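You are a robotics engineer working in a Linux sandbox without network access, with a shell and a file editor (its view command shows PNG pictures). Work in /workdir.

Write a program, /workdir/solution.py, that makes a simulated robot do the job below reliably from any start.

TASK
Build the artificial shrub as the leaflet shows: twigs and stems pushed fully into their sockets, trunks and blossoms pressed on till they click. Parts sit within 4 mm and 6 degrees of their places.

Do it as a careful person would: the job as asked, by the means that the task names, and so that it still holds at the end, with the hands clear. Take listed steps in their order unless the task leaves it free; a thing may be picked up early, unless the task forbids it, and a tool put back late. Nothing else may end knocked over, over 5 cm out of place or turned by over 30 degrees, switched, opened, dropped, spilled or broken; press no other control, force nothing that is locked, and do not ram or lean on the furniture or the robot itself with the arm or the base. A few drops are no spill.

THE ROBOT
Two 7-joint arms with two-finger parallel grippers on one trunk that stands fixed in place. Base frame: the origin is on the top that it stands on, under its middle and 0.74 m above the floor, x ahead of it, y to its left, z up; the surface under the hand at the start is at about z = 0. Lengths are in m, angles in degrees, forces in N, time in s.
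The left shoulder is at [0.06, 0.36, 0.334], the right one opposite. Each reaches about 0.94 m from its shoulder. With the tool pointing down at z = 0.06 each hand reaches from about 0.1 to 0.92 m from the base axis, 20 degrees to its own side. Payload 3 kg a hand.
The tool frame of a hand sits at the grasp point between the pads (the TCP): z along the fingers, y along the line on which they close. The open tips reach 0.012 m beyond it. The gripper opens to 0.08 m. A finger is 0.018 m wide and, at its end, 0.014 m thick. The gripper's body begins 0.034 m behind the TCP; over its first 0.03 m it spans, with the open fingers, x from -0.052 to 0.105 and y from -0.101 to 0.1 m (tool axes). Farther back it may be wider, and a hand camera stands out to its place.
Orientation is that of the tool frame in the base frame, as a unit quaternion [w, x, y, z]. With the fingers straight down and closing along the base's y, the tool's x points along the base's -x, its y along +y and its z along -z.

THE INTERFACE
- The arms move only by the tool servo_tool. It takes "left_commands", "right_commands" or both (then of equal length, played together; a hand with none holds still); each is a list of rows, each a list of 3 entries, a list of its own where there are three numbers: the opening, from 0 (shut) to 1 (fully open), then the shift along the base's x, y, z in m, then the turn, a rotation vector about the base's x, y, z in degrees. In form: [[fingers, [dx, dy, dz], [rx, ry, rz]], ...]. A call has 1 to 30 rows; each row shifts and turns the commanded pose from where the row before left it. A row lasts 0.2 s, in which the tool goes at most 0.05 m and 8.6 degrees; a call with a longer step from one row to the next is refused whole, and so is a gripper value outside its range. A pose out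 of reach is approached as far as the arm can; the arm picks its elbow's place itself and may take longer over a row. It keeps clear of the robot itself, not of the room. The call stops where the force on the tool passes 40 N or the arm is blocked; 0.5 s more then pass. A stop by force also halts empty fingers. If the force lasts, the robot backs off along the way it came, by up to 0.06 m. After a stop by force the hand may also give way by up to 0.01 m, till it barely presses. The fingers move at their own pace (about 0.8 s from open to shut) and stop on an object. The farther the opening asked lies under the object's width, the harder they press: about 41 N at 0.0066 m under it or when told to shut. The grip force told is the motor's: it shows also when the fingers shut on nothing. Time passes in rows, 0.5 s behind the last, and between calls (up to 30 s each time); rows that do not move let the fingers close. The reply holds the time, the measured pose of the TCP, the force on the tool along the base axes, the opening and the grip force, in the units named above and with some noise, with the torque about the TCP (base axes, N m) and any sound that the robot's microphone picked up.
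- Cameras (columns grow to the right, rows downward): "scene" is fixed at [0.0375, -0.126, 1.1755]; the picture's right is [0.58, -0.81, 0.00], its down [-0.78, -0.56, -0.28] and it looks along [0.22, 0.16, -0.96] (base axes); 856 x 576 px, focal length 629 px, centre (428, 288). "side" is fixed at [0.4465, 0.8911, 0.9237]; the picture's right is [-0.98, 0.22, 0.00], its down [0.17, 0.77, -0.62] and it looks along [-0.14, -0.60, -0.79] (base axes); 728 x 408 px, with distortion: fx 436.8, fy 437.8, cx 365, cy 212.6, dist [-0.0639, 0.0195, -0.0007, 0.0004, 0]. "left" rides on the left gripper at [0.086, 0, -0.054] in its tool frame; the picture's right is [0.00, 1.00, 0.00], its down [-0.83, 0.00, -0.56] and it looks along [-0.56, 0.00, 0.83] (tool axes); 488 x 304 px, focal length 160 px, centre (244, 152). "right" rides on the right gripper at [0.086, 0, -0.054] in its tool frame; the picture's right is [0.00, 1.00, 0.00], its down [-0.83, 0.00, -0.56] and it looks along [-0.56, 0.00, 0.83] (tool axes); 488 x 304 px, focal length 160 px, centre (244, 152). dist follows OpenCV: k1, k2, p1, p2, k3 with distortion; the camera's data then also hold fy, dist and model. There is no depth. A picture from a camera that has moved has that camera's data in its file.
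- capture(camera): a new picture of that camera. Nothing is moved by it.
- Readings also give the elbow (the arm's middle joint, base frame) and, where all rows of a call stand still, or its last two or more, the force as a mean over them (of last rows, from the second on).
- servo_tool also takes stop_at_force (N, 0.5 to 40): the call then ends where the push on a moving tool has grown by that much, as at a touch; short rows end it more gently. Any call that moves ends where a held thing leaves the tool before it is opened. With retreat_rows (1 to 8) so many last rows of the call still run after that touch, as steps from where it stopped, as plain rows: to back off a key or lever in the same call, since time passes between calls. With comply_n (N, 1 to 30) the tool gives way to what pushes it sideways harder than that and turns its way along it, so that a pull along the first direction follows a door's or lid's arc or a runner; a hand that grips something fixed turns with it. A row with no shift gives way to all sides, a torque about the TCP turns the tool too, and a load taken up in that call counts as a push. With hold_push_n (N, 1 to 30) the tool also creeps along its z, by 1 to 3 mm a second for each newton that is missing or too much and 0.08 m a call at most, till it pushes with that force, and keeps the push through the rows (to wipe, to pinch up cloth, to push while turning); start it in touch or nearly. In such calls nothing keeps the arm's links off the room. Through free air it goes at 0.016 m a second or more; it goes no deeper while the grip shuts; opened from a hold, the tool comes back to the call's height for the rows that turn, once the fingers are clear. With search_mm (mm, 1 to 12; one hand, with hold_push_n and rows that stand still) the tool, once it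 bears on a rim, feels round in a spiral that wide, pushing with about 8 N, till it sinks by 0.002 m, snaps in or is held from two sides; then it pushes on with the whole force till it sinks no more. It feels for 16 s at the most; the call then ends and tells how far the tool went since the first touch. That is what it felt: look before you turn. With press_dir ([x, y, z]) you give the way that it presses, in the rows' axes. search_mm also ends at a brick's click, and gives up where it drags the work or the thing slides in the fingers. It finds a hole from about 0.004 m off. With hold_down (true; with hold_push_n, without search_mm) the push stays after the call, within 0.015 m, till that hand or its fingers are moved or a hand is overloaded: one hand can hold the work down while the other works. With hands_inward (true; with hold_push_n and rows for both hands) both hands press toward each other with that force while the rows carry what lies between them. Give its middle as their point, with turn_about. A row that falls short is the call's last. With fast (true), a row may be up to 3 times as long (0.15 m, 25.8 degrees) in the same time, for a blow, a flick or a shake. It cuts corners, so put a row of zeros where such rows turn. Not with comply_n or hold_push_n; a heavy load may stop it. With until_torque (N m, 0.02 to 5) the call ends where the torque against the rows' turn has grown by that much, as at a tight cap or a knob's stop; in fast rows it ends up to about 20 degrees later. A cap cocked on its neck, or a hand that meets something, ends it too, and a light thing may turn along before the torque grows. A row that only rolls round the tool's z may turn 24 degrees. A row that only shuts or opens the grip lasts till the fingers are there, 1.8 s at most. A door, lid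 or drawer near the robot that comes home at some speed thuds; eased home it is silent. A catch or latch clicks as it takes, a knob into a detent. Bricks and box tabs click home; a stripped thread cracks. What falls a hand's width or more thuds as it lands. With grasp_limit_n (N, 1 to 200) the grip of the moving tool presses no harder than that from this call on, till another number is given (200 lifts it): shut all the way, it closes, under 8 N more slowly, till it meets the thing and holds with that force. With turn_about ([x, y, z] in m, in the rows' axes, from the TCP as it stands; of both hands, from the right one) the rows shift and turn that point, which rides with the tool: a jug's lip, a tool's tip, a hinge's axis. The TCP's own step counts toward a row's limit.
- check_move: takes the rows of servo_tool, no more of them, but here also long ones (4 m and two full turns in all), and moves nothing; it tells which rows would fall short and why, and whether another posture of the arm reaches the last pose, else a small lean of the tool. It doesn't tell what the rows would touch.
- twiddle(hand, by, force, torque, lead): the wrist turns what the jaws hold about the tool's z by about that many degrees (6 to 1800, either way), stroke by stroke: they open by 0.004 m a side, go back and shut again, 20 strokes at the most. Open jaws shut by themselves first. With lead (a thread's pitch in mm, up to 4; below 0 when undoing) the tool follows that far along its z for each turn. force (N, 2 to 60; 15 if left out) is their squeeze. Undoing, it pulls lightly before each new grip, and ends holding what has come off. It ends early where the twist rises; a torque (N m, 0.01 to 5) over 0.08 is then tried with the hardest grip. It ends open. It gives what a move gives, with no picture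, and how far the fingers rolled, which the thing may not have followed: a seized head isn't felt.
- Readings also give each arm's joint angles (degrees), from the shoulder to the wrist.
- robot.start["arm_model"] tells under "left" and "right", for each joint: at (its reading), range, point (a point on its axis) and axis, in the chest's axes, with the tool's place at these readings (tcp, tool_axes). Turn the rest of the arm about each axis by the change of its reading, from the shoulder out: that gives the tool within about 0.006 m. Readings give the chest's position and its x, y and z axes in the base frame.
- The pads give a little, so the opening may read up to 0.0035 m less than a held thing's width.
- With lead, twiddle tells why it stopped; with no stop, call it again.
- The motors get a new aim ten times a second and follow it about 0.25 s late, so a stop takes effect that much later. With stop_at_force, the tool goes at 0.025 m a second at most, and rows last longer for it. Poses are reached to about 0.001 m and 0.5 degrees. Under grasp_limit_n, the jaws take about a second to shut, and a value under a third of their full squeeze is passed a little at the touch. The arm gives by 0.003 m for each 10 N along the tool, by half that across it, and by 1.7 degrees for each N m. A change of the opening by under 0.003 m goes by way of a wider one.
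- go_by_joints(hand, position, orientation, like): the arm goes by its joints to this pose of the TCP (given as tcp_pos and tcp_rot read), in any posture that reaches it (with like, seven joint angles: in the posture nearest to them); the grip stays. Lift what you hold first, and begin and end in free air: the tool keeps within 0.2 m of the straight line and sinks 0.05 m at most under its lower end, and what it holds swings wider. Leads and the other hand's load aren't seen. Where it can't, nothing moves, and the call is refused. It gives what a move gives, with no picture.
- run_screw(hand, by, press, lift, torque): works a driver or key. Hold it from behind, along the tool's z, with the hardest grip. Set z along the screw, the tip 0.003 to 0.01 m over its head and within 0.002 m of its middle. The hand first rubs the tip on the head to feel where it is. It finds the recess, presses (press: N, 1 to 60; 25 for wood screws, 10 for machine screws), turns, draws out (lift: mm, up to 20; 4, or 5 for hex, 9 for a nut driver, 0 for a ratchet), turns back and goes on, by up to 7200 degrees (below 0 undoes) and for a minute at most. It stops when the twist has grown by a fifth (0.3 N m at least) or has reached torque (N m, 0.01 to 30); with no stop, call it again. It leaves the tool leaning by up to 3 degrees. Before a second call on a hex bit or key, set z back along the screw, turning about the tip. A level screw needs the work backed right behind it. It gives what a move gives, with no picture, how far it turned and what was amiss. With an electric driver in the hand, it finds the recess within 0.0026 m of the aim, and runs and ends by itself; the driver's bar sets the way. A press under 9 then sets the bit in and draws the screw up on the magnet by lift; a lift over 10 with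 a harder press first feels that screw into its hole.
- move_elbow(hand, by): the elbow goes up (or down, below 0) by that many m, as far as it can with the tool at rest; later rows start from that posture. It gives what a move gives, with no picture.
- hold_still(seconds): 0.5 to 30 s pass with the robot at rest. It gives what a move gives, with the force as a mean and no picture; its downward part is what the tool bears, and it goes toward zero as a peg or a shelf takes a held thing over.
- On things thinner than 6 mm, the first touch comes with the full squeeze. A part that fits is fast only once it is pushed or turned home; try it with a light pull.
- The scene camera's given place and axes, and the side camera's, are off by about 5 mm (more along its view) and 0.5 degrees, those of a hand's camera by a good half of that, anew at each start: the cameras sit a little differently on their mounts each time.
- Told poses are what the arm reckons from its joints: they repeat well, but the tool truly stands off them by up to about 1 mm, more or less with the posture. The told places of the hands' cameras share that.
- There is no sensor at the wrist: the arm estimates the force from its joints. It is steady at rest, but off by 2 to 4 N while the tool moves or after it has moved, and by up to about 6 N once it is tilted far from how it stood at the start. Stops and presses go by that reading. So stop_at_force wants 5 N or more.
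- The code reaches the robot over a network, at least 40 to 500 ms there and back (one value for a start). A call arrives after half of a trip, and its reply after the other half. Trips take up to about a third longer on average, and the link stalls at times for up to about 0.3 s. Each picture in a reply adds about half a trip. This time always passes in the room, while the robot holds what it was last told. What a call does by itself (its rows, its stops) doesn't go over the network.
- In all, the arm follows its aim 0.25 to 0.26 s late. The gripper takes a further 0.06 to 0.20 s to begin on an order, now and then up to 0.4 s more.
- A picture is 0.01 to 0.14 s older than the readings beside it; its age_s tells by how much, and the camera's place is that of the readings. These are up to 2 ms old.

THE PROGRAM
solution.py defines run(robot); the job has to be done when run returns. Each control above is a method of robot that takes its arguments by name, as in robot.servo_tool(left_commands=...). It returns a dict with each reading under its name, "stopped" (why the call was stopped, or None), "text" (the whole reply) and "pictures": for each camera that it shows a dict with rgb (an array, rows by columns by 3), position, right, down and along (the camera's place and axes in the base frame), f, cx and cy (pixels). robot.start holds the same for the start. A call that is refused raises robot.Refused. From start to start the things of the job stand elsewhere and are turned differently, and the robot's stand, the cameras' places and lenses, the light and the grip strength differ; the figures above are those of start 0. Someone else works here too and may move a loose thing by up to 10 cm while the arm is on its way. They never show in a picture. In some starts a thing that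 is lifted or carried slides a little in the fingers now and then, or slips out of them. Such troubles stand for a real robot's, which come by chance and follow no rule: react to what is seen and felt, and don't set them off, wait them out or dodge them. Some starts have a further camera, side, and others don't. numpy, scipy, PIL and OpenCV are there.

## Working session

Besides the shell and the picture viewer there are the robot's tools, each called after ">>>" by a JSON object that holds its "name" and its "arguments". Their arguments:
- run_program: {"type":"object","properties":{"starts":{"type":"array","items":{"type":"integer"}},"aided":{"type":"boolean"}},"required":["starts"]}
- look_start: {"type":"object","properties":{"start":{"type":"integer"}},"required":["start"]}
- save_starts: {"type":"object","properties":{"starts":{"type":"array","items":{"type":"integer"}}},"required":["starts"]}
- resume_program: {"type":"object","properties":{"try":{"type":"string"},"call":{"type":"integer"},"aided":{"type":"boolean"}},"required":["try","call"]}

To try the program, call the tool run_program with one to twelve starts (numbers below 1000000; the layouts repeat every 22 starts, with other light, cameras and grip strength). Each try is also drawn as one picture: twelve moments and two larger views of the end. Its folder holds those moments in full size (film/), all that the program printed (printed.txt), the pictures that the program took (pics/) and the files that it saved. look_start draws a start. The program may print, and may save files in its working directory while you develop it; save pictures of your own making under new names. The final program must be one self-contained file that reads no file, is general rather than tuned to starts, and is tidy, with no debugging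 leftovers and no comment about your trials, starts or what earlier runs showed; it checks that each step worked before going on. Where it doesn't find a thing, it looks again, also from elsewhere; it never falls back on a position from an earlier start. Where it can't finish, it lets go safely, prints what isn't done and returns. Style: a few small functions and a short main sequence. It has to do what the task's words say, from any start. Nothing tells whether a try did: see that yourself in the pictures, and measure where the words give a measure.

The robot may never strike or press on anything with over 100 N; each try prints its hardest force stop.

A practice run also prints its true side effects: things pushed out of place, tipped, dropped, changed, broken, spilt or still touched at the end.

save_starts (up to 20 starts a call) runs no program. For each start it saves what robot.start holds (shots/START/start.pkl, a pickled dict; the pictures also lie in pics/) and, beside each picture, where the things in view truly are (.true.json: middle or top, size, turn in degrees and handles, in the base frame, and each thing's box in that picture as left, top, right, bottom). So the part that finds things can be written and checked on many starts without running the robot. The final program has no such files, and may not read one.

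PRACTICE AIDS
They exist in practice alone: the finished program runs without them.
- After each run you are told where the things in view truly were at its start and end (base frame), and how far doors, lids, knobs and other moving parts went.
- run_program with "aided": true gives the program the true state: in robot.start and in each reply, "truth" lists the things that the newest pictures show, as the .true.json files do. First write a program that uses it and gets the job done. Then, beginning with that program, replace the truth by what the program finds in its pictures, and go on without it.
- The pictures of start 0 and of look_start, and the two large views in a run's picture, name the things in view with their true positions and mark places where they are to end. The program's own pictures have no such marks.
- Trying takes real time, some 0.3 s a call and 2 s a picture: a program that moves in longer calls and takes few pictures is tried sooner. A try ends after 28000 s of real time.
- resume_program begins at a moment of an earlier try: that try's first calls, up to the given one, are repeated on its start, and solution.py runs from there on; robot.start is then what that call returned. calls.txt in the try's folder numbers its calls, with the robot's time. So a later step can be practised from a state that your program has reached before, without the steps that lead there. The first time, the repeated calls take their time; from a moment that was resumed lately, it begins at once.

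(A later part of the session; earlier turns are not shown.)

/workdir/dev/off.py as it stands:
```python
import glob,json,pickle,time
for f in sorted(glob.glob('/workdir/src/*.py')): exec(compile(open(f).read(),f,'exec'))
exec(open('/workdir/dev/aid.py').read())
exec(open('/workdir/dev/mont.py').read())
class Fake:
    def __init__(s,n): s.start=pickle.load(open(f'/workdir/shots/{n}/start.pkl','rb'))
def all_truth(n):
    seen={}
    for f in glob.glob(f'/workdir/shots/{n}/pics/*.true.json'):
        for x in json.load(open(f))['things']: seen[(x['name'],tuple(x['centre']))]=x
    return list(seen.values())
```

```bash
cd /workdir; for s in 44 49 50 52 54 55; do echo "== $s"; ls runs/036_start$s | head -20 | tr '\n' ' '; echo; tail -5 runs/036_start$s/printed.txt | cut -c1-200; tail -5 runs/036_start$s/log.txt | cut -c1-200; tail -2 runs/036_start$s/calls.txt | cut -c1-200; done; cat tmp/sim_l.txt | cut -c1-220; free -m; ps aux | grep -c sim.py
```

```text
== 44
calls.txt film film.png log.txt pics printed.txt solution.py sv01.pkl 
   0 #41 SURVEY 1 16 views
40 50.6 s go_by_joints
41 50.8 s capture
== 49
calls.txt film film.png log.txt pics printed.txt solution.py sv01.pkl 
   0 #40     settle blossom [0.81 0.61]
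   0 #40    confirm stem [0.78]
   0 #40     settle stem [0.78 0.6 ]
   0 #40    confirm twig [0.81]
   0 #40     settle twig [0.81 0.38 0.4 ]
39 49.8 s go_by_joints
40 50.0 s capture
== 50
calls.txt film film.png log.txt pics printed.txt solution.py sv01.pkl 
   0 #45     settle twig [0.66 0.3  0.28]
   0 #45    confirm blossom [0.75]
   0 #45     settle blossom [0.74 0.57]
   0 #45    confirm stem [0.69]
   0 #45     settle stem [0.68 0.52]
44 48.8 s go_by_joints
45 48.9 s capture
== 52
calls.txt film film.png log.txt pics printed.txt solution.py sv01.pkl 
   0 #41     settle blossom [0.8  0.62]
   0 #41    confirm blossom [0.72]
   0 #41     settle blossom [0.73 0.52]
   0 #41    confirm stem [0.71]
   0 #41     settle stem [0.71 0.5 ]
40 48.4 s go_by_joints
41 48.5 s capture
== 54
calls.txt film film.png log.txt pics printed.txt solution.py sv01.pkl 
   0 #40 calibrated 0.49 [ 87.9   0.6 -60.6] [ 85.6  -2.3 -54.1]
   0 #40    confirm twig [0.74]
   0 #40     settle twig [0.74 0.29 0.29]
   0 #40    confirm twig [0.7]
   0 #40     settle twig [0.71 0.29 0.37]
39 46.2 s go_by_joints
40 46.3 s capture
== 55
calls.txt film film.png log.txt pics printed.txt solution.py sv01.pkl 
   0 #40 SURVEY 1 16 views
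   0 #40 calibrated 0.61 [ 86.9   2.3 -52.8] [ 86.5  -2.7 -51. ]
39 46.8 s go_by_joints
40 46.9 s capture
== upper
Setback: no upper can be got at.
Setback: no upper can be got at.
Setback: no upper can be got at.
Setback: no upper can be got at.
Setback: no upper can be got at.
0 FAIL 37s hops 78 path 33 riR-15 loL-60 >aside loR0 twR15 >aside stR0 >aside twR15 twL-15 twL0 twL-15 blR15 >aside (r134)
2 ok 281s hops 108 path 50 riR-15 loR15 twR0 >aside stL15 >aside upL120f upR0 >aside twL15 twR-15 twR0 twR15 upR-15 stR-15 stR0 stR-45 blR-15 blL0 (r190) (r131) blR-15
4 ok 56s hops 119 path 56 riR-15 loR15 twR0 >aside twR0 >aside twR-15 twR15 twL-15 (r121) twR0 upL120f upR0 >aside upR0 stL0 stR0 stL15 (r162) blL0 (r167) blR0 blR-30
Setback: no upper can be got at.
Setback: no upper can be got at.
Setback: no upper can be got at.
Setback: no upper can be got at.
Setback: no upper can be got at.
6 FAIL 23s hops 80 path 33 riR-15 (r61) loR-15 blL0 (r63) >aside blL0 >aside (r88) blL15 >aside twR-15 twL15 twR0 twR0
Setback: no upper can be got at.
Setback: no upper can be got at.
Setback: no upper can be got at.
Setback: no upper can be got at.
Setback: no upper can be got at.
9 FAIL 30s hops 88 path 43 riL0 loR15 (r330) twR0 >aside twR0 >aside blL0 >aside (r89) twR-15 twR15 twL-15 twL0 blR0 >aside
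11 ok 46s hops 108 path 51 riL15 loL-30 (r96) twR0 >aside stR0 >aside upL90f upR0 >aside twR15 twL-15 twL0 twL0 upL15 stL-15 stL0 stL0 blL-15 (r65) blL0 (r88) blL15
Setback: no upper can be got at.
Setback: no upper can be got at.
Setback: no upper can be got at.
Setback: no upper can be got at.
Setback: no upper can be got at.
13 FAIL 39s hops 94 path 41 riL-30 (r201) (r72) loL-30 twR0 >aside twR0 >aside stL0 >aside twL15 twL15 twR-15 twL0 blL-15 >aside (r112)
15 ok 56s hops 125 path 59 riR-15 loL0 twL0 >aside stL0 >aside blL-15 >aside blL15 >aside twR-15 twL15 twR0 twR0 upL120f upR0 >aside upL0 stR-15 stR0 stR-30 blR-15 blR-15 blR-30
17 ok 58s hops 101 path 46 riL-15 loR0 blR-15 >aside twR15 (r63) twL-15 twL0 twL0 upL90f upR0 >aside upR0 stL-15 stL0 stL-15 blL-15 blL15 blL30
19 ok 66s hops 135 path 59 riL15 loR15 (r126) twR0 >aside twL-15 twL-15 twR15 twL-60 upL120f upR0 >aside upR0 stR0 stL0 stL0 blR-15 blL0 blR-30 (r245) (r82)
== lower
0 ok 51s hops 132 path 61 riR-15 loL120f (r104) loR0 >aside loR0 twR15 >aside stR0 >aside twR15 (r69) twL-15 twL0 twL-15 upR0 (r128) (r79) stL-15 stL0 stL0 (r72) (r66) blL-15 blR15 blR-45
2 ok 62s hops 130 path 64 riR-15 (r69) loR60 >aside (r67) loL0 twL0 >aside stL-15 >aside twR-15 twL-15 twR0 twR15 upL-15 (r142) (r182) stR-15 (r71) stR0 (r97) stR-45 blR-15 blL0 (r98) (r124) blR-15
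4 ok 44s hops 108 path 47 riR-15 loR-45 twR0 >aside twR0 >aside twR-15 twR15 twL-15 twR0 upR15 stL0 stR0 stL15 blL0 (r82) blR0 blR-30
6 ok 58s hops 135 path 62 riR-15 (r75) loR-105f (r83) (r134) loL0 >aside loL0 blL0 >aside blL0 >aside blL15 >aside twR-15 twL15 (r82) twR0 twR0 upR-15 stR-15 stR-15 stR15 blR-15 (r69) blL0 blL0
9 ok 50s hops 127 path 62 riL0 loR90f loL0 >aside loL0 twL0 >aside twR0 >aside blL0 >aside (r164) twR-15 twR15 twL-15 twL0 upR-15 stL-15 stL15 stR-45 blR-15 blR0 blR-15
11 ok 42s hops 99 path 42 riL15 loL90f (r66) loR0 >aside loR0 twR0 >aside stR0 >aside twR15 twL-15 twL0 twL0 upL-15 stL-15 stL0 stL0 blL-15 blL0 blL15
13 ok 49s hops 152 path 70 riL-30 (r126) loL0 twR0 >aside twR0 >aside stL0 >aside upR0 >aside twL-15 twL15 twR-15 twL0 upR0 stR15 stL0 stL15 blR-15 blL15 blL15
15 ok 36s hops 111 path 49 riR-15 loR-120f loL0 >aside loL0 twL0 >aside stL0 >aside blL-15 >aside blL15 >aside twR-15 twL15 twR0 twR0 upR15 stR15 stR0 stR-30 blR15 blR-15 blR-30
17 ok 40s hops 109 path 52 riL-15 loR-120f loL0 >aside loL-15 blL0 >aside twR15 twL-15 twL0 twL0 upL-15 stL-15 (r138) stR0 stL0 blL-15 blL15 (r167) blL30
19 ok 49s hops 132 path 55 riL15 loR105f loL0 >aside loL0 twL0 >aside twL-15 twL-15 twR15 twL-60 upL0 stR0 stL0 stL0 blR-15 blL0 blR-30 (r402) (r103)
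== twig
0 ok 32s hops 126 path 61 riR-15 loL-60 >aside loL-15 twR15 >aside stR0 >aside twR-15 twL-15 twL-15 twL60 upR0 (r220) (r62) stL-15 stL0 stR0 blL-15 blL15 (r89) blR-45 (r83)
2 ok 47s hops 119 path 51 riR-15 (r72) loR15 twR90f twL0 >aside stL-15 >aside (r132) twL15 twR-15 (r70) twR0 twR0 upL-15 (r143) stR-15 stR0 stR-45 blR-15 blL0 (r228) blR-15
4 ok 42s hops 111 path 50 riR-15 loR15 twR0 >aside twR0 >aside twR-15 twR15 twL-15 twL90f twR0 >aside twR0 upR15 stL0 stR-15 stL15 (r62) blL0 (r191) blR0 blR-30 (r76)
6 ok 47s hops 144 path 64 riR-15 (r133) loR-15 blL0 >aside (r82) blL0 >aside blL15 >aside twR-15 (r65) twL15 twR0 twR-90f twL0 >aside twR0 upR-15 stR-15 stR-15 stR15 blR-15 blL0 blL0 (r143)
9 ok 47s hops 147 path 70 riL0 loR15 (r71) (r123) twL90f twR0 >aside twR0 >aside twR0 >aside blL0 >aside twR-15 twR15 twR15 twL0 upR-15 stL-15 stL15 stR-45 blL-15 blR0 blR-15 (r61)
Setback: there is no place to set the stem down.
Setback: there is no place to set the stem down.
Setback: there is no place to set the stem down.
Setback: there is no place to set the stem down.
Setback: there is no place to set the stem down.
11 FAIL 10s hops 38 path 18 riL15 loL-30 twL-90f twR0 >aside twR0 >aside stR0
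13 ok 47s hops 166 path 75 riL-30 (r132) (r161) loL-30 twR0 >aside twL120f twR0 >aside stL0 >aside upR0 >aside twL-15 twL15 twR-15 (r63) twL0 upR0 stR15 stL0 stL-15 blR-15 blL15 blL15 (r108)
15 ok 33s hops 114 path 51 riR-15 loL0 twR120f twL0 >aside stL0 >aside blL-15 >aside blL15 >aside twR-15 twL15 twR0 twR0 upR-15 stR-15 stR0 stR-30 blR-15 blR-15 blR-30
Setback: the twig cannot be passed to the other hand.
17 ok 36s hops 148 path 64 riL-15 loR0 twL-75f (r66) >aside blL0 >aside twR15 twL-15 twL0 twL-90f twR0 >aside twL0 upL-15 stL-15 stR0 (r72) (r64) stL0 blL-15 blL15 blL30
Setback: the twig cannot be passed to the other hand.
19 ok 55s hops 172 path 75 riL15 loR15 (r151) twR-75f >aside twR0 >aside blR15 >aside twL-15 twL-15 twR60 (r163) (r64) upR0 >aside twR90f twL0 >aside twL-15 upR0 stR0 stL0 stL0 blR-15 blL0 blL15
== stem
0 ok 35s hops 112 path 54 riR-15 loL-60 >aside loR0 twR15 >aside stR0 >aside twR15 twL-15 twL0 twL-15 upR0 (r69) stL-15 stL0 stL0 blL-15 blL15 blR-45
2 ok 41s hops 130 path 61 riR-15 loR15 twR0 >aside stL15 >aside stL60 >aside (r75) twR-15 twL15 twR0 twR15 upL-15 (r91) stR-15 stR0 stR15 blR-15 blL0 (r119) (r123) blR-15
4 ok 38s hops 105 path 48 riR-15 loR15 twR0 >aside twR0 >aside twR-15 twR15 twL-15 twR0 upR15 stL0 stL15 (r90) stR120f stL0 >aside stL0 blL0 (r148) blR0 blR-30
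6 ok 37s hops 123 path 53 riR-15 loR-15 (r85) blL0 >aside blL0 >aside blL15 >aside twR-15 twL15 twR0 twR0 upR-15 stR-15 stR0 stR15 blR-15 blL0 blL0
9 ok 46s hops 147 path 73 riL0 loR15 (r391) twR0 >aside twR0 >aside stL120f stR0 >aside blL0 >aside (r106) twR-15 twR15 twL-15 twL0 upR-15 stL0 (r75) (r129) stR0 (r62) stR-45 (r62) blR-15 blR0 blL15
11 ok 43s hops 99 path 48 riL15 loL-30 twR0 >aside stL105f stR0 >aside twR15 twL-15 twL0 twL0 upL-15 stL-15 stL0 stL0 blL-15 blL0 (r65) blL15
13 ok 49s hops 148 path 64 stL0 >aside riL30 loL-30 twR0 >aside twR0 >aside stL0 >aside (r66) upR0 >aside twL-15 twL15 twR-15 twL0 upR-15 stL-15 stL15 stL60 blR-15 blL15 blL15
15 ok 36s hops 99 path 47 riR-15 loL0 twL0 >aside stL0 >aside blL-15 >aside blL15 >aside twR-15 twL15 twR0 twR0 upR15 stR15 stR0 stR30 blR-15 blR15 blR-30
17 ok 39s hops 107 path 51 riL-15 loR0 blR-15 >aside twR15 twL-15 twL0 twL0 upL-15 stL-15 stR0 stR0 blL-15 blL15 blL30
19 ok 52s hops 142 path 63 riL15 loR15 (r304) (r103) twR0 >aside stL120f stR0 >aside twL-15 twL-15 twR15 twL-60 upL0 stR0 stL0 stL-15 blR-15 blL0 blR-30 (r333) (r210)
== blossom
0 ok 38s hops 130 path 57 riR-15 loL-60 >aside loR0 twR15 >aside stR0 >aside twR15 twL-15 twL0 twL-15 upR0 stL-15 stL0 stL0 blL15 blR15 blR120f blL0 >aside blL0
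2 ok 45s hops 110 path 54 riR-15 loR15 twR0 >aside stL15 >aside twR-15 twL15 twR0 twR15 upL-15 (r92) (r162) stR-15 stR0 stR-45 blR-15 blL0 (r168) (r90) blR15
4 ok 42s hops 111 path 50 riR-15 loR15 twR0 >aside twR0 >aside twR-15 twR15 twL-15 twR0 upR15 stL0 stR0 stL15 (r156) blL-15 (r108) blR-30 blR165f blL0 >aside blL0
6 ok 38s hops 137 path 62 riR-15 loR-15 blL0 >aside blL-150f blR0 >aside blL15 >aside twR-15 twL15 twR0 twR0 upR-15 stR-15 stR-15 stR15 blR-15 blL0 blL0
9 ok 43s hops 129 path 62 riL0 loR15 (r227) (r67) twR0 >aside twR0 >aside blL-180f blR0 >aside twR-15 twR15 twL-15 twL0 upR-15 stL-15 stL15 stR-45 blR-15 blR0 blR-15
11 ok 37s hops 128 path 61 riL15 loL-30 twR0 >aside stR0 >aside twL-15 twR15 twL0 twL0 upL-15 stL-15 stR0 stL0 blL-15 blL0 (r71) blL120f blR0 >aside blL0
13 ok 49s hops 161 path 75 riL-30 (r165) (r84) loL-30 twR0 >aside twR0 >aside stL0 >aside upR0 >aside twL-15 twL15 twR-15 twL0 upR0 stR15 stL0 stL-15 blR-15 blL15 blL-165f blR0 >aside blR0
15 ok 42s hops 143 path 69 riR-15 loL0 twL0 >aside stL0 >aside blL-15 >aside blL150f (r286) (r250) blR0 >aside twL15 twR-15 twR0 twR0 upR15 (r162) stR-15 stR0 stR-30 blR15 blR-15 blR-30
17 ok 40s hops 109 path 48 riL-15 loR0 blR-15 >aside twL-15 twR15 twL0 twL0 upL-15 stL-15 stL0 stL-15 blL-15 blL15 blR120f blL0 >aside blL0
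19 ok 52s hops 134 path 58 riL15 loR15 (r79) (r96) twR0 >aside blR150f blL0 >aside twL-15 twL-15 twR15 twL-60 upL0 stR0 (r66) stL0 stL0 blR-15 blL0 blR-30 (r196) (r444)
               total        used        free      shared  buff/cache   available
Mem:            3984         285        3791          13          63        3698
Swap:              0           0           0
1
```

```bash
cd /workdir; grep -n -B14 "Setback" runs/036_start47/log.txt | grep -v settle | cut -c1-190; echo; awk '/PICK blossom/{c++} c>=1' runs/036_start45/log.txt | grep -v "settle\|push to\|confirm" | cut -c1-170 | head -120
```

```text
58- 152 #92     push to -0.9 F 2.4 lag 0.6
59- 153 #93     push to -1.0 F 7.6 lag 2.0
60- 153 #93   ended at -1.0 F 7.6 False
62-   0 #96   seated 0.29 [ 0.2 -0.4  0.1  0.7 -0.  -1.8]
63-   0 #96        seated ring err [ 0.1 -0.3  0.9] tilt 1/0 | 
64-   0 #96 CHECKPOINT 2 call 96
65-   0 #96 PICK lower [0.073 0.218 0.   ] left tilt -60 h 95 cost 1.4 [0. 0. 1.]
67-   0 #102        loose lower err [0.  0.1 0.1] tilt 0/0 | 
68- 172 #104       reply servo_tool left hand out of reach, approached as far as the arm can: row 4 (row 4: the arm would meet the robot's body; short by 0.008 m and 0.0 degrees)
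69- 172 #104     miss [-5.5  2.5 -4.2] [ 0.1 -0.4 -0. ]
70- 173 #105       reply servo_tool left hand out of reach, approached as far as the arm can: row 1 (row 1: the arm would meet the robot's body; short by 0.007 m and 0.0 degrees)
71- 173 #105     miss [-5.2  2.3 -3.2] [ 0.  -0.3 -0.1]
72: 173 #105 Setback: the left arm fell short.
--
91-   0 #145   seat ring 0.57 [-0.2 -0.2  0.3  2.3  1.2  0.7]
92-   0 #167 calibrated 0.77 [ 83.7  -3.9 -50.6] [ 88.9   0.7 -56.5]
93-   0 #167 slot -90.26869145057897
94-   0 #167 CHECKPOINT 3 call 167
95-   0 #167 PICK lower [0.073 0.218 0.   ] left tilt 60 h 95 cost 1.3 [0. 0. 1.]
97-   0 #171        loose lower err [ 0.8 -0.2 -0.2] tilt 0/0 | 
98- 275 #173       reply servo_tool left hand out of reach, approached as far as the arm can: row 4 (row 4: the arm would meet the robot's body; short by 0.005 m and 0.0 degrees)
99- 275 #173     miss [-3.7  1.4 -2.4] [-0.1 -0.2 -0.3]
100- 276 #174       reply servo_tool left hand out of reach, approached as far as the arm can: row 1 (row 1: the arm would meet the robot's body; short by 0.005 m and 0.0 degrees)
101- 276 #174     miss [-3.8  1.4 -2.5] [-0.1 -0.2 -0. ]
102: 276 #174 Setback: the left arm fell short.

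   0 #418 PICK blossom [ 0.156 -0.217 -0.   ] left tilt -15 h 19 cost 0.4 [0.  0.8 0.6]
   0 #422        loose blossom err [ 1.3  0.  -0.5] tilt 0/0 | 
   0 #425        loose blossom err [ 1.2  0.3 -0.5] tilt 0/0 | 
 588 #426   width 0.0443 F [-1.3  1.7 -0.7]
   0 #429   in hand [-0.4  0.2  0.1 -1.  -0.8 -0.9]
   0 #429        held blossom err [ 0.8  0.6 -0.2] tilt 2/0 | 
   0 #429   route 64
   0 #435   in hand [ 0.4  0.1 -0.3 -1.2 -0.3 -1.8]
   0 #435        held blossom err [-0.   0.7  0.6] tilt 48/50 | 
   0 #435   measured 0.63 [-0.8  0.8 40. ] tilt 0.5 grip [-0.   0.1 -0.1 -0.1 -0.4 -0.6]
   0 #435        measured blossom err [0.3 0.2 0.4] tilt 50/50 | stem err [-0.1 -0.3  0.8] tilt 50/50
   0 #437   measured 0.65 [ 0.6 -0.1 20.4] tilt 0.4 grip [-0.1  0.1 -0.1 -0.3 -0.7 -1. ]
   0 #437        measured blossom err [ 0.3 -0.2 -0.2] tilt 50/50 | stem err [-0.1 -0.   0.8] tilt 50/50
   0 #439   measured 0.66 [-0.1  0.2 13.2] tilt 0.2 grip [-0.1  0.1 -0.1 -0.5 -0.8 -1.4]
   0 #439        measured blossom err [ 0.5 -0.2  0.6] tilt 50/51 | stem err [-0.1  0.1  0.8] tilt 50/50
 612 #447       reply servo_tool heard: snap
 612 #447   ended at -0.7 F 2.8 True
   0 #450   seated 0.45 [-0.  -0.2  0.5  1.3  0.1  0.4]
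   0 #450        seated blossom err [0.1 0.4 1.1] tilt 51/50 | 
   0 #450 CHECKPOINT 12 call 450
   0 #450 PICK blossom [ 0.311 -0.294 -0.   ] left tilt 0 h 19 cost -0.1 [-0.  -0.8  0.6]
   0 #455        loose blossom err [-0.   0.8 -0.5] tilt 0/0 | 
   0 #458        loose blossom err [ 0.   0.7 -0.2] tilt 0/0 | 
 628 #459   width 0.044 F [-1.6 -0.7 -0.1]
   0 #462   in hand [ 0.7  0.  -0.7 -0.8 -0.4  0.3]
   0 #462        held blossom err [-0.1  0.3  1.1] tilt 1/1 | 
   0 #464   in hand [ 0.2 -0.  -0.4 -0.7  0.6 -2.2]
   0 #464        held blossom err [ 0.5 -0.7  1. ] tilt 49/50 | 
   0 #464   measured 0.65 [ 1.1 -0.8 38.9] tilt 0.9 grip [-0.1  0.  -0.1 -0.1  0.5 -0.1]
   0 #464        measured blossom err [ 0.2 -0.6  0.4] tilt 50/50 | stem err [ 0.6 -0.7  0.7] tilt 50/50
   0 #466   measured 0.65 [-0.3 -0.1 21.6] tilt 0.5 grip [-0.  -0.  -0.2 -0.1  0.4 -0.2]
   0 #466        measured blossom err [ 0.1 -0.6 -0.3] tilt 50/50 | stem err [ 0.5 -0.4  0.6] tilt 50/50
   0 #468   measured 0.65 [ 0.2 -0.5 12.8] tilt 0.1 grip [-0.  -0.  -0.2 -0.1  0.5 -0.3]
   0 #468        measured blossom err [-0.3 -0.7  0.3] tilt 50/51 | stem err [ 0.6 -0.4  0.6] tilt 50/50
 644 #476       reply servo_tool heard: snap
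 644 #476   ended at -0.5 F 3.6 True
   0 #479   seated 0.44 [-0.1  0.3  0.3 -0.5 -1.4  0.5]
   0 #479        seated blossom err [ 0.6 -0.6  0.6] tilt 51/51 | 
   0 #479 CHECKPOINT 13 call 479
   0 #479 PICK blossom [0.457 0.061 0.   ] right tilt 15 h 19 cost 0.2 [0. 0. 1.]
 655 #482   route 87
   0 #488        loose blossom err [-0.2  0.3 -0.5] tilt 0/0 | 
   0 #491        loose blossom err [ 0.1  0.2 -0.4] tilt 0/0 | 
 668 #492   width 0.0446 F [-0.5 -0.3  1.6]
 671 #494     miss [-1.1  0.4  0.2] [ 0. -0.  0.]
   0 #496   in hand [ 0.9 -0.  -1.  -1.1  0.2  0. ]
   0 #496        held blossom err [ 0.8 -0.6  1. ] tilt 1/0 | 
   0 #500   in hand [-3.5  0.   1.2  1.1 -5.6 -0.3]
   0 #500        held blossom err [-4.8  2.2  0.6] tilt 6/1 | 
   0 #500   measured 0.54 [ 1.2 -4.1 39.3] tilt 5.6 grip [-0.  -0.  -0.   0.1  0.6 -0.1]
   0 #500        measured blossom err [-4.8  2.2  0.9] tilt 5/1 | stem err [-0.7 -0.2  0.4] tilt 1/0
   0 #502   measured 0.55 [-0.4  0.1 21.5] tilt 1.3 grip [-0.2 -0.2 -0.2 -0.4  1.7  0.8]
   0 #502        measured blossom err [-3.1  2.6  1.2] tilt 2/6 | stem err [-0.5 -0.   0.4] tilt 1/0
   0 #504   measured 0.56 [ 0.5 -0.3 12.3] tilt 0.1 grip [-0.3 -0.3 -0.3 -0.4  1.8  1. ]
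   0 #504        measured blossom err [-3.5  2.4  1.1] tilt 1/4 | stem err [-0.5  0.1  0.4] tilt 1/0
 684 #507   ended at 8.9 F 8.8 False
   0 #509   in hand [-0.7 -0.3 -0.1 -0.6  1.3  1. ]
   0 #509        held blossom err [-3.7  3.1  1.2] tilt 0/4 | 
   0 #509   measured 0.55 [ 0.6 -1.1 12.9] tilt 0.7 grip [-0.2 -0.1 -0.2 -0.3  1.2  0.6]
   0 #509        measured blossom err [-3.5  2.8  0.7] tilt 0/4 | stem err [ 0.1 -0.1  0.5] tilt 1/0
 688 #512   ended at 8.2 F 7.7 False
   0 #514   in hand [-1.  -0.6  0.  -0.4  0.9  0.4]
   0 #514        held blossom err [-4.7  3.3  0.3] tilt 1/5 | 
   0 #514   measured 0.53 [-1.4  0.5 13.6] tilt 0.5 grip [-0.2 -0.1 -0.2 -0.3  1.2  0.5]
   0 #514        measured blossom err [-4.   2.4  0.4] tilt 1/5 | stem err [-0.  -0.2  0.5] tilt 0/0
 692 #517   ended at 8.2 F 6.7 False
   0 #519   in hand [-0.6 -0.7 -0.2 -0.3  0.9  0.4]
   0 #519        held blossom err [-3.5  3.   0. ] tilt 0/4 | 
   0 #519   measured 0.55 [ 0.4 -1.6 13.4] tilt 0.4 grip [-0.2 -0.1 -0.3 -0.3  1.1  0.6]
   0 #519        measured blossom err [-3.5  2.2  0.1] tilt 0/4 | stem err [ 0.  -0.2  0.4] tilt 0/0
 697 #522   ended at 8.3 F 8.3 False
   0 #524   in hand [-0.9 -0.4 -0.   0.1  0.4  0.3]
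   0 #524        held blossom err [-4.5  3.2  0.1] tilt 1/4 | 
   0 #524   measured 0.55 [-1.1 -1.1 13.3] tilt 0.6 grip [-0.2 -0.1 -0.3 -0.3  0.6  0.6]
   0 #524        measured blossom err [-4.   2.6  0.1] tilt 0/4 | stem err [ 0.  -0.   0.5] tilt 0/0
 702 #527   ended at 8.3 F 7.0 False
   0 #529   in hand [-0.9 -0.4  0.   0.2  0.5  0.3]
   0 #529        held blossom err [-4.4  3.5 -0.3] tilt 0/4 | 
   0 #529   measured 0.55 [ 0.7 -0.1 13.3] tilt 0.3 grip [-0.2 -0.1 -0.3 -0.3  0.9  0.5]
   0 #529        measured blossom err [-3.9  2.8 -0. ] tilt 1/4 | stem err [ 0.1 -0.2  0.4] tilt 0/0
 706 #532   ended at 8.4 F 8.1 False
   0 #534   in hand [-0.7 -0.1 -0.  -0.2  0.5  0.7]
   0 #534        held blossom err [-4.1  3.1  0.2] tilt 0/4 | 
   0 #534   measured 0.56 [-0.9 -0.2 13.5] tilt 0.5 grip [-0.2 -0.1 -0.2 -0.3  0.8  0.5]
   0 #534        measured blossom err [-3.6  2.7  0.3] tilt 0/4 | stem err [-0.  -0.2  0.4] tilt 0/0
 710 #537   ended at 8.4 F 7.3 False
   0 #539   in hand [-0.6 -0.   0.  -0.2  0.6  1.3]
   0 #539        held blossom err [-3.6  2.6  0.8] tilt 0/4 | 
   0 #539   measured 0.55 [ 0.1 -1.5 13.2] tilt 0.1 grip [-0.2 -0.1 -0.2 -0.3  0.9  0.4]
   0 #539        measured blossom err [-3.2  2.3  0.9] tilt 1/4 | stem err [ 0.1 -0.2  0.4] tilt 0/0
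 715 #542   ended at 8.3 F 6.7 False
   0 #544   in hand [-0.6 -0.  -0.1 -0.7  0.1  0.9]
   0 #544        held blossom err [-4.3  3.   0.4] tilt 0/4 | 
   0 #544   measured 0.57 [-1.9  1.5 13.6] tilt 0.2 grip [-0.2 -0.1 -0.2 -0.2  0.6  0.4]
   0 #544        measured blossom err [-3.8  2.8  0.4] tilt 0/4 | stem err [ 0.1 -0.1  0.5] tilt 0/0
 719 #547   ended at 8.0 F 6.1 False
   0 #549   in hand [-1.  -0.1  0.2  0.   0.1  0.9]
   0 #549        held blossom err [-3.9  3.1  0.3] tilt 0/4 | 
   0 #549   measured 0.57 [ 0.9 -2.1 13.9] tilt 0.4 grip [-0.2 -0.1 -0.2 -0.2  0.6  0.4]
   0 #549        measured blossom err [-3.1  2.5  0.6] tilt 0/4 | stem err [ 0.1 -0.1  0.4] tilt 1/0
 724 #552   ended at 8.2 F 8.8 False
   0 #554   in hand [-0.9 -0.2  0.1 -0.  -0.3  1.1]
   0 #554        held blossom err [-4.5  3.5 -0.2] tilt 0/4 | 
   0 #554   measured 0.56 [-2.1 -1.  13. ] tilt 0.2 grip [-0.2 -0.1 -0.2 -0.2  0.4  0.3]
   0 #554        measured blossom err [-3.8  2.9 -0.2] tilt 0/4 | stem err [ 0.2 -0.3  0.5] tilt 0/0
 728 #557   ended at 7.9 F 8.2 False
   0 #559   in hand [-0.6 -0.1 -0.  -0.  -0.3  0.8]
   0 #559        held blossom err [-3.7  2.6 -0.3] tilt 1/4 | 
   0 #559   measured 0.54 [ 1.7 -1.1 13.2] tilt 0.4 grip [-0.1 -0.1 -0.2 -0.   0.1  0.1]
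   0 #559        measured blossom err [-3.2  2.2 -0.1] tilt 0/4 | stem err [ 0.1 -0.1  0.4] tilt 0/0
 733 #562   ended at 8.6 F 7.6 False
   0 #564   in hand [-0.5 -0.  -0.1 -0.3 -0.5  0.8]
   0 #564        held blossom err [-4.6  2.6 -0. ] tilt 0/4 | 
   0 #564   measured 0.55 [ 0.1  0.9 13.1] tilt 0.2 grip [-0.1 -0.1 -0.2 -0.1  0.1  0.3]
   0 #564        measured blossom err [-4.1  2.5 -0.1] tilt 0/4 | stem err [-0.1  0.1  0.4] tilt 0/0
 738 #567   ended at 8.1 F 6.4 False
   0 #569   in hand [-0.4 -0.  -0.1 -0.7 -0.5  0.9]
   0 #569        held blossom err [-3.7  2.   0.2] tilt 1/4 | 
 740 #570 Setback: the blossom does not go home.
 741 #571 ASIDE blossom [[0.0, -0.0, 1.0], [0.56, 0.18, 0.0]] 12
```

```bash
cd /workdir; ls runs/036_start45 | grep blossom | tr '\n' ' '; cat dev/show.py; grep -n "settle" runs/036_start45/log.txt | grep -A3 "#49[0-9]\|#50[0-9]" | head
```

```text
v097_blossom.jpg v098_blossom.jpg v099_blossom.jpg v100_blossom.jpg v101_blossom.jpg v102_blossom.jpg v103_blossom.jpg v104_blossom.jpg v105_blossom.jpg v106_blossom.jpg v107_blossom.jpg v108_blossom.jpg v109_blossom.jpg v110_blossom.jpg v111_blossom.jpg v112_blossom.jpg v113_blossom.jpg v114_blossom.jpg v115_blossom.jpg v116_blossom.jpg v117_blossom.jpg v118_blossom.jpg v119_blossom.jpg v120_blossom.jpg v121_blossom.jpg v122_blossom.jpg v123_blossom.jpg v124_blossom.jpg v125_blossom.jpg v126_blossom.jpg v127_blossom.jpg v128_blossom.jpg v129_blossom.jpg v130_blossom.jpg v147_blossom.jpg v148_blossom.jpg v149_blossom.jpg v150_blossom.jpg v151_blossom.jpg v152_blossom.jpg v153_blossom.jpg # python3 dev/show.py RUN out cols scale name1 name2 ...  (names: pics/NNN prefix numbers or v-files)
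import sys,glob,cv2,numpy as np
exec(open('/workdir/dev/mont.py').read())
run,out,cols,s=sys.argv[1],sys.argv[2],int(sys.argv[3]),float(sys.argv[4]); ims=[]
for n in sys.argv[5:]:
    for f in sorted(glob.glob(f'/workdir/runs/{run}/{n}*.jpg') if n[0]=='v' else glob.glob(f'/workdir/runs/{run}/pics/{n}*.png')):
        im=cv2.imread(f)
        if n[0]!='v': im=(255*(im/255.)**.6).astype(np.uint8)
        im=cv2.resize(im,None,fx=s,fy=s,interpolation=cv2.INTER_CUBIC); cv2.putText(im,f.split('/')[-1][:-4],(2,12),0,.45,(255,255,255),1); ims.append(im)
mont(ims,cols,out)
435:   0 #491     settle blossom [0.42 0.43 0.45 0.42 0.47]
439:   0 #496     settle blossom [0.46 0.48 0.48 0.46 0.45]
442:   0 #500     settle blossom [0.33 0.34 0.4  0.39 0.37 0.31 0.1 ]
445:   0 #500     settle planter [0.55 0.54 0.54 0.55 0.54]
455:   0 #509     settle blossom [0.42 0.42 0.42 0.41 0.37]
463:   0 #514     settle blossom [0.43 0.45 0.43 0.42 0.39]
471:   0 #519     settle blossom [0.42 0.42 0.42 0.4  0.43]
479:   0 #524     settle blossom [0.44 0.43 0.44 0.43 0.43]
```

```bash
cd /workdir; python3 dev/show.py 036_start45 tmp/a.jpg 3 1 v099 v100 v106 v107 v113 v114 v149 v150; python3 dev/show.py 036_start45 tmp/b.jpg 2 1 v115 v116 v117 v118
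```

```text
(no output)
```

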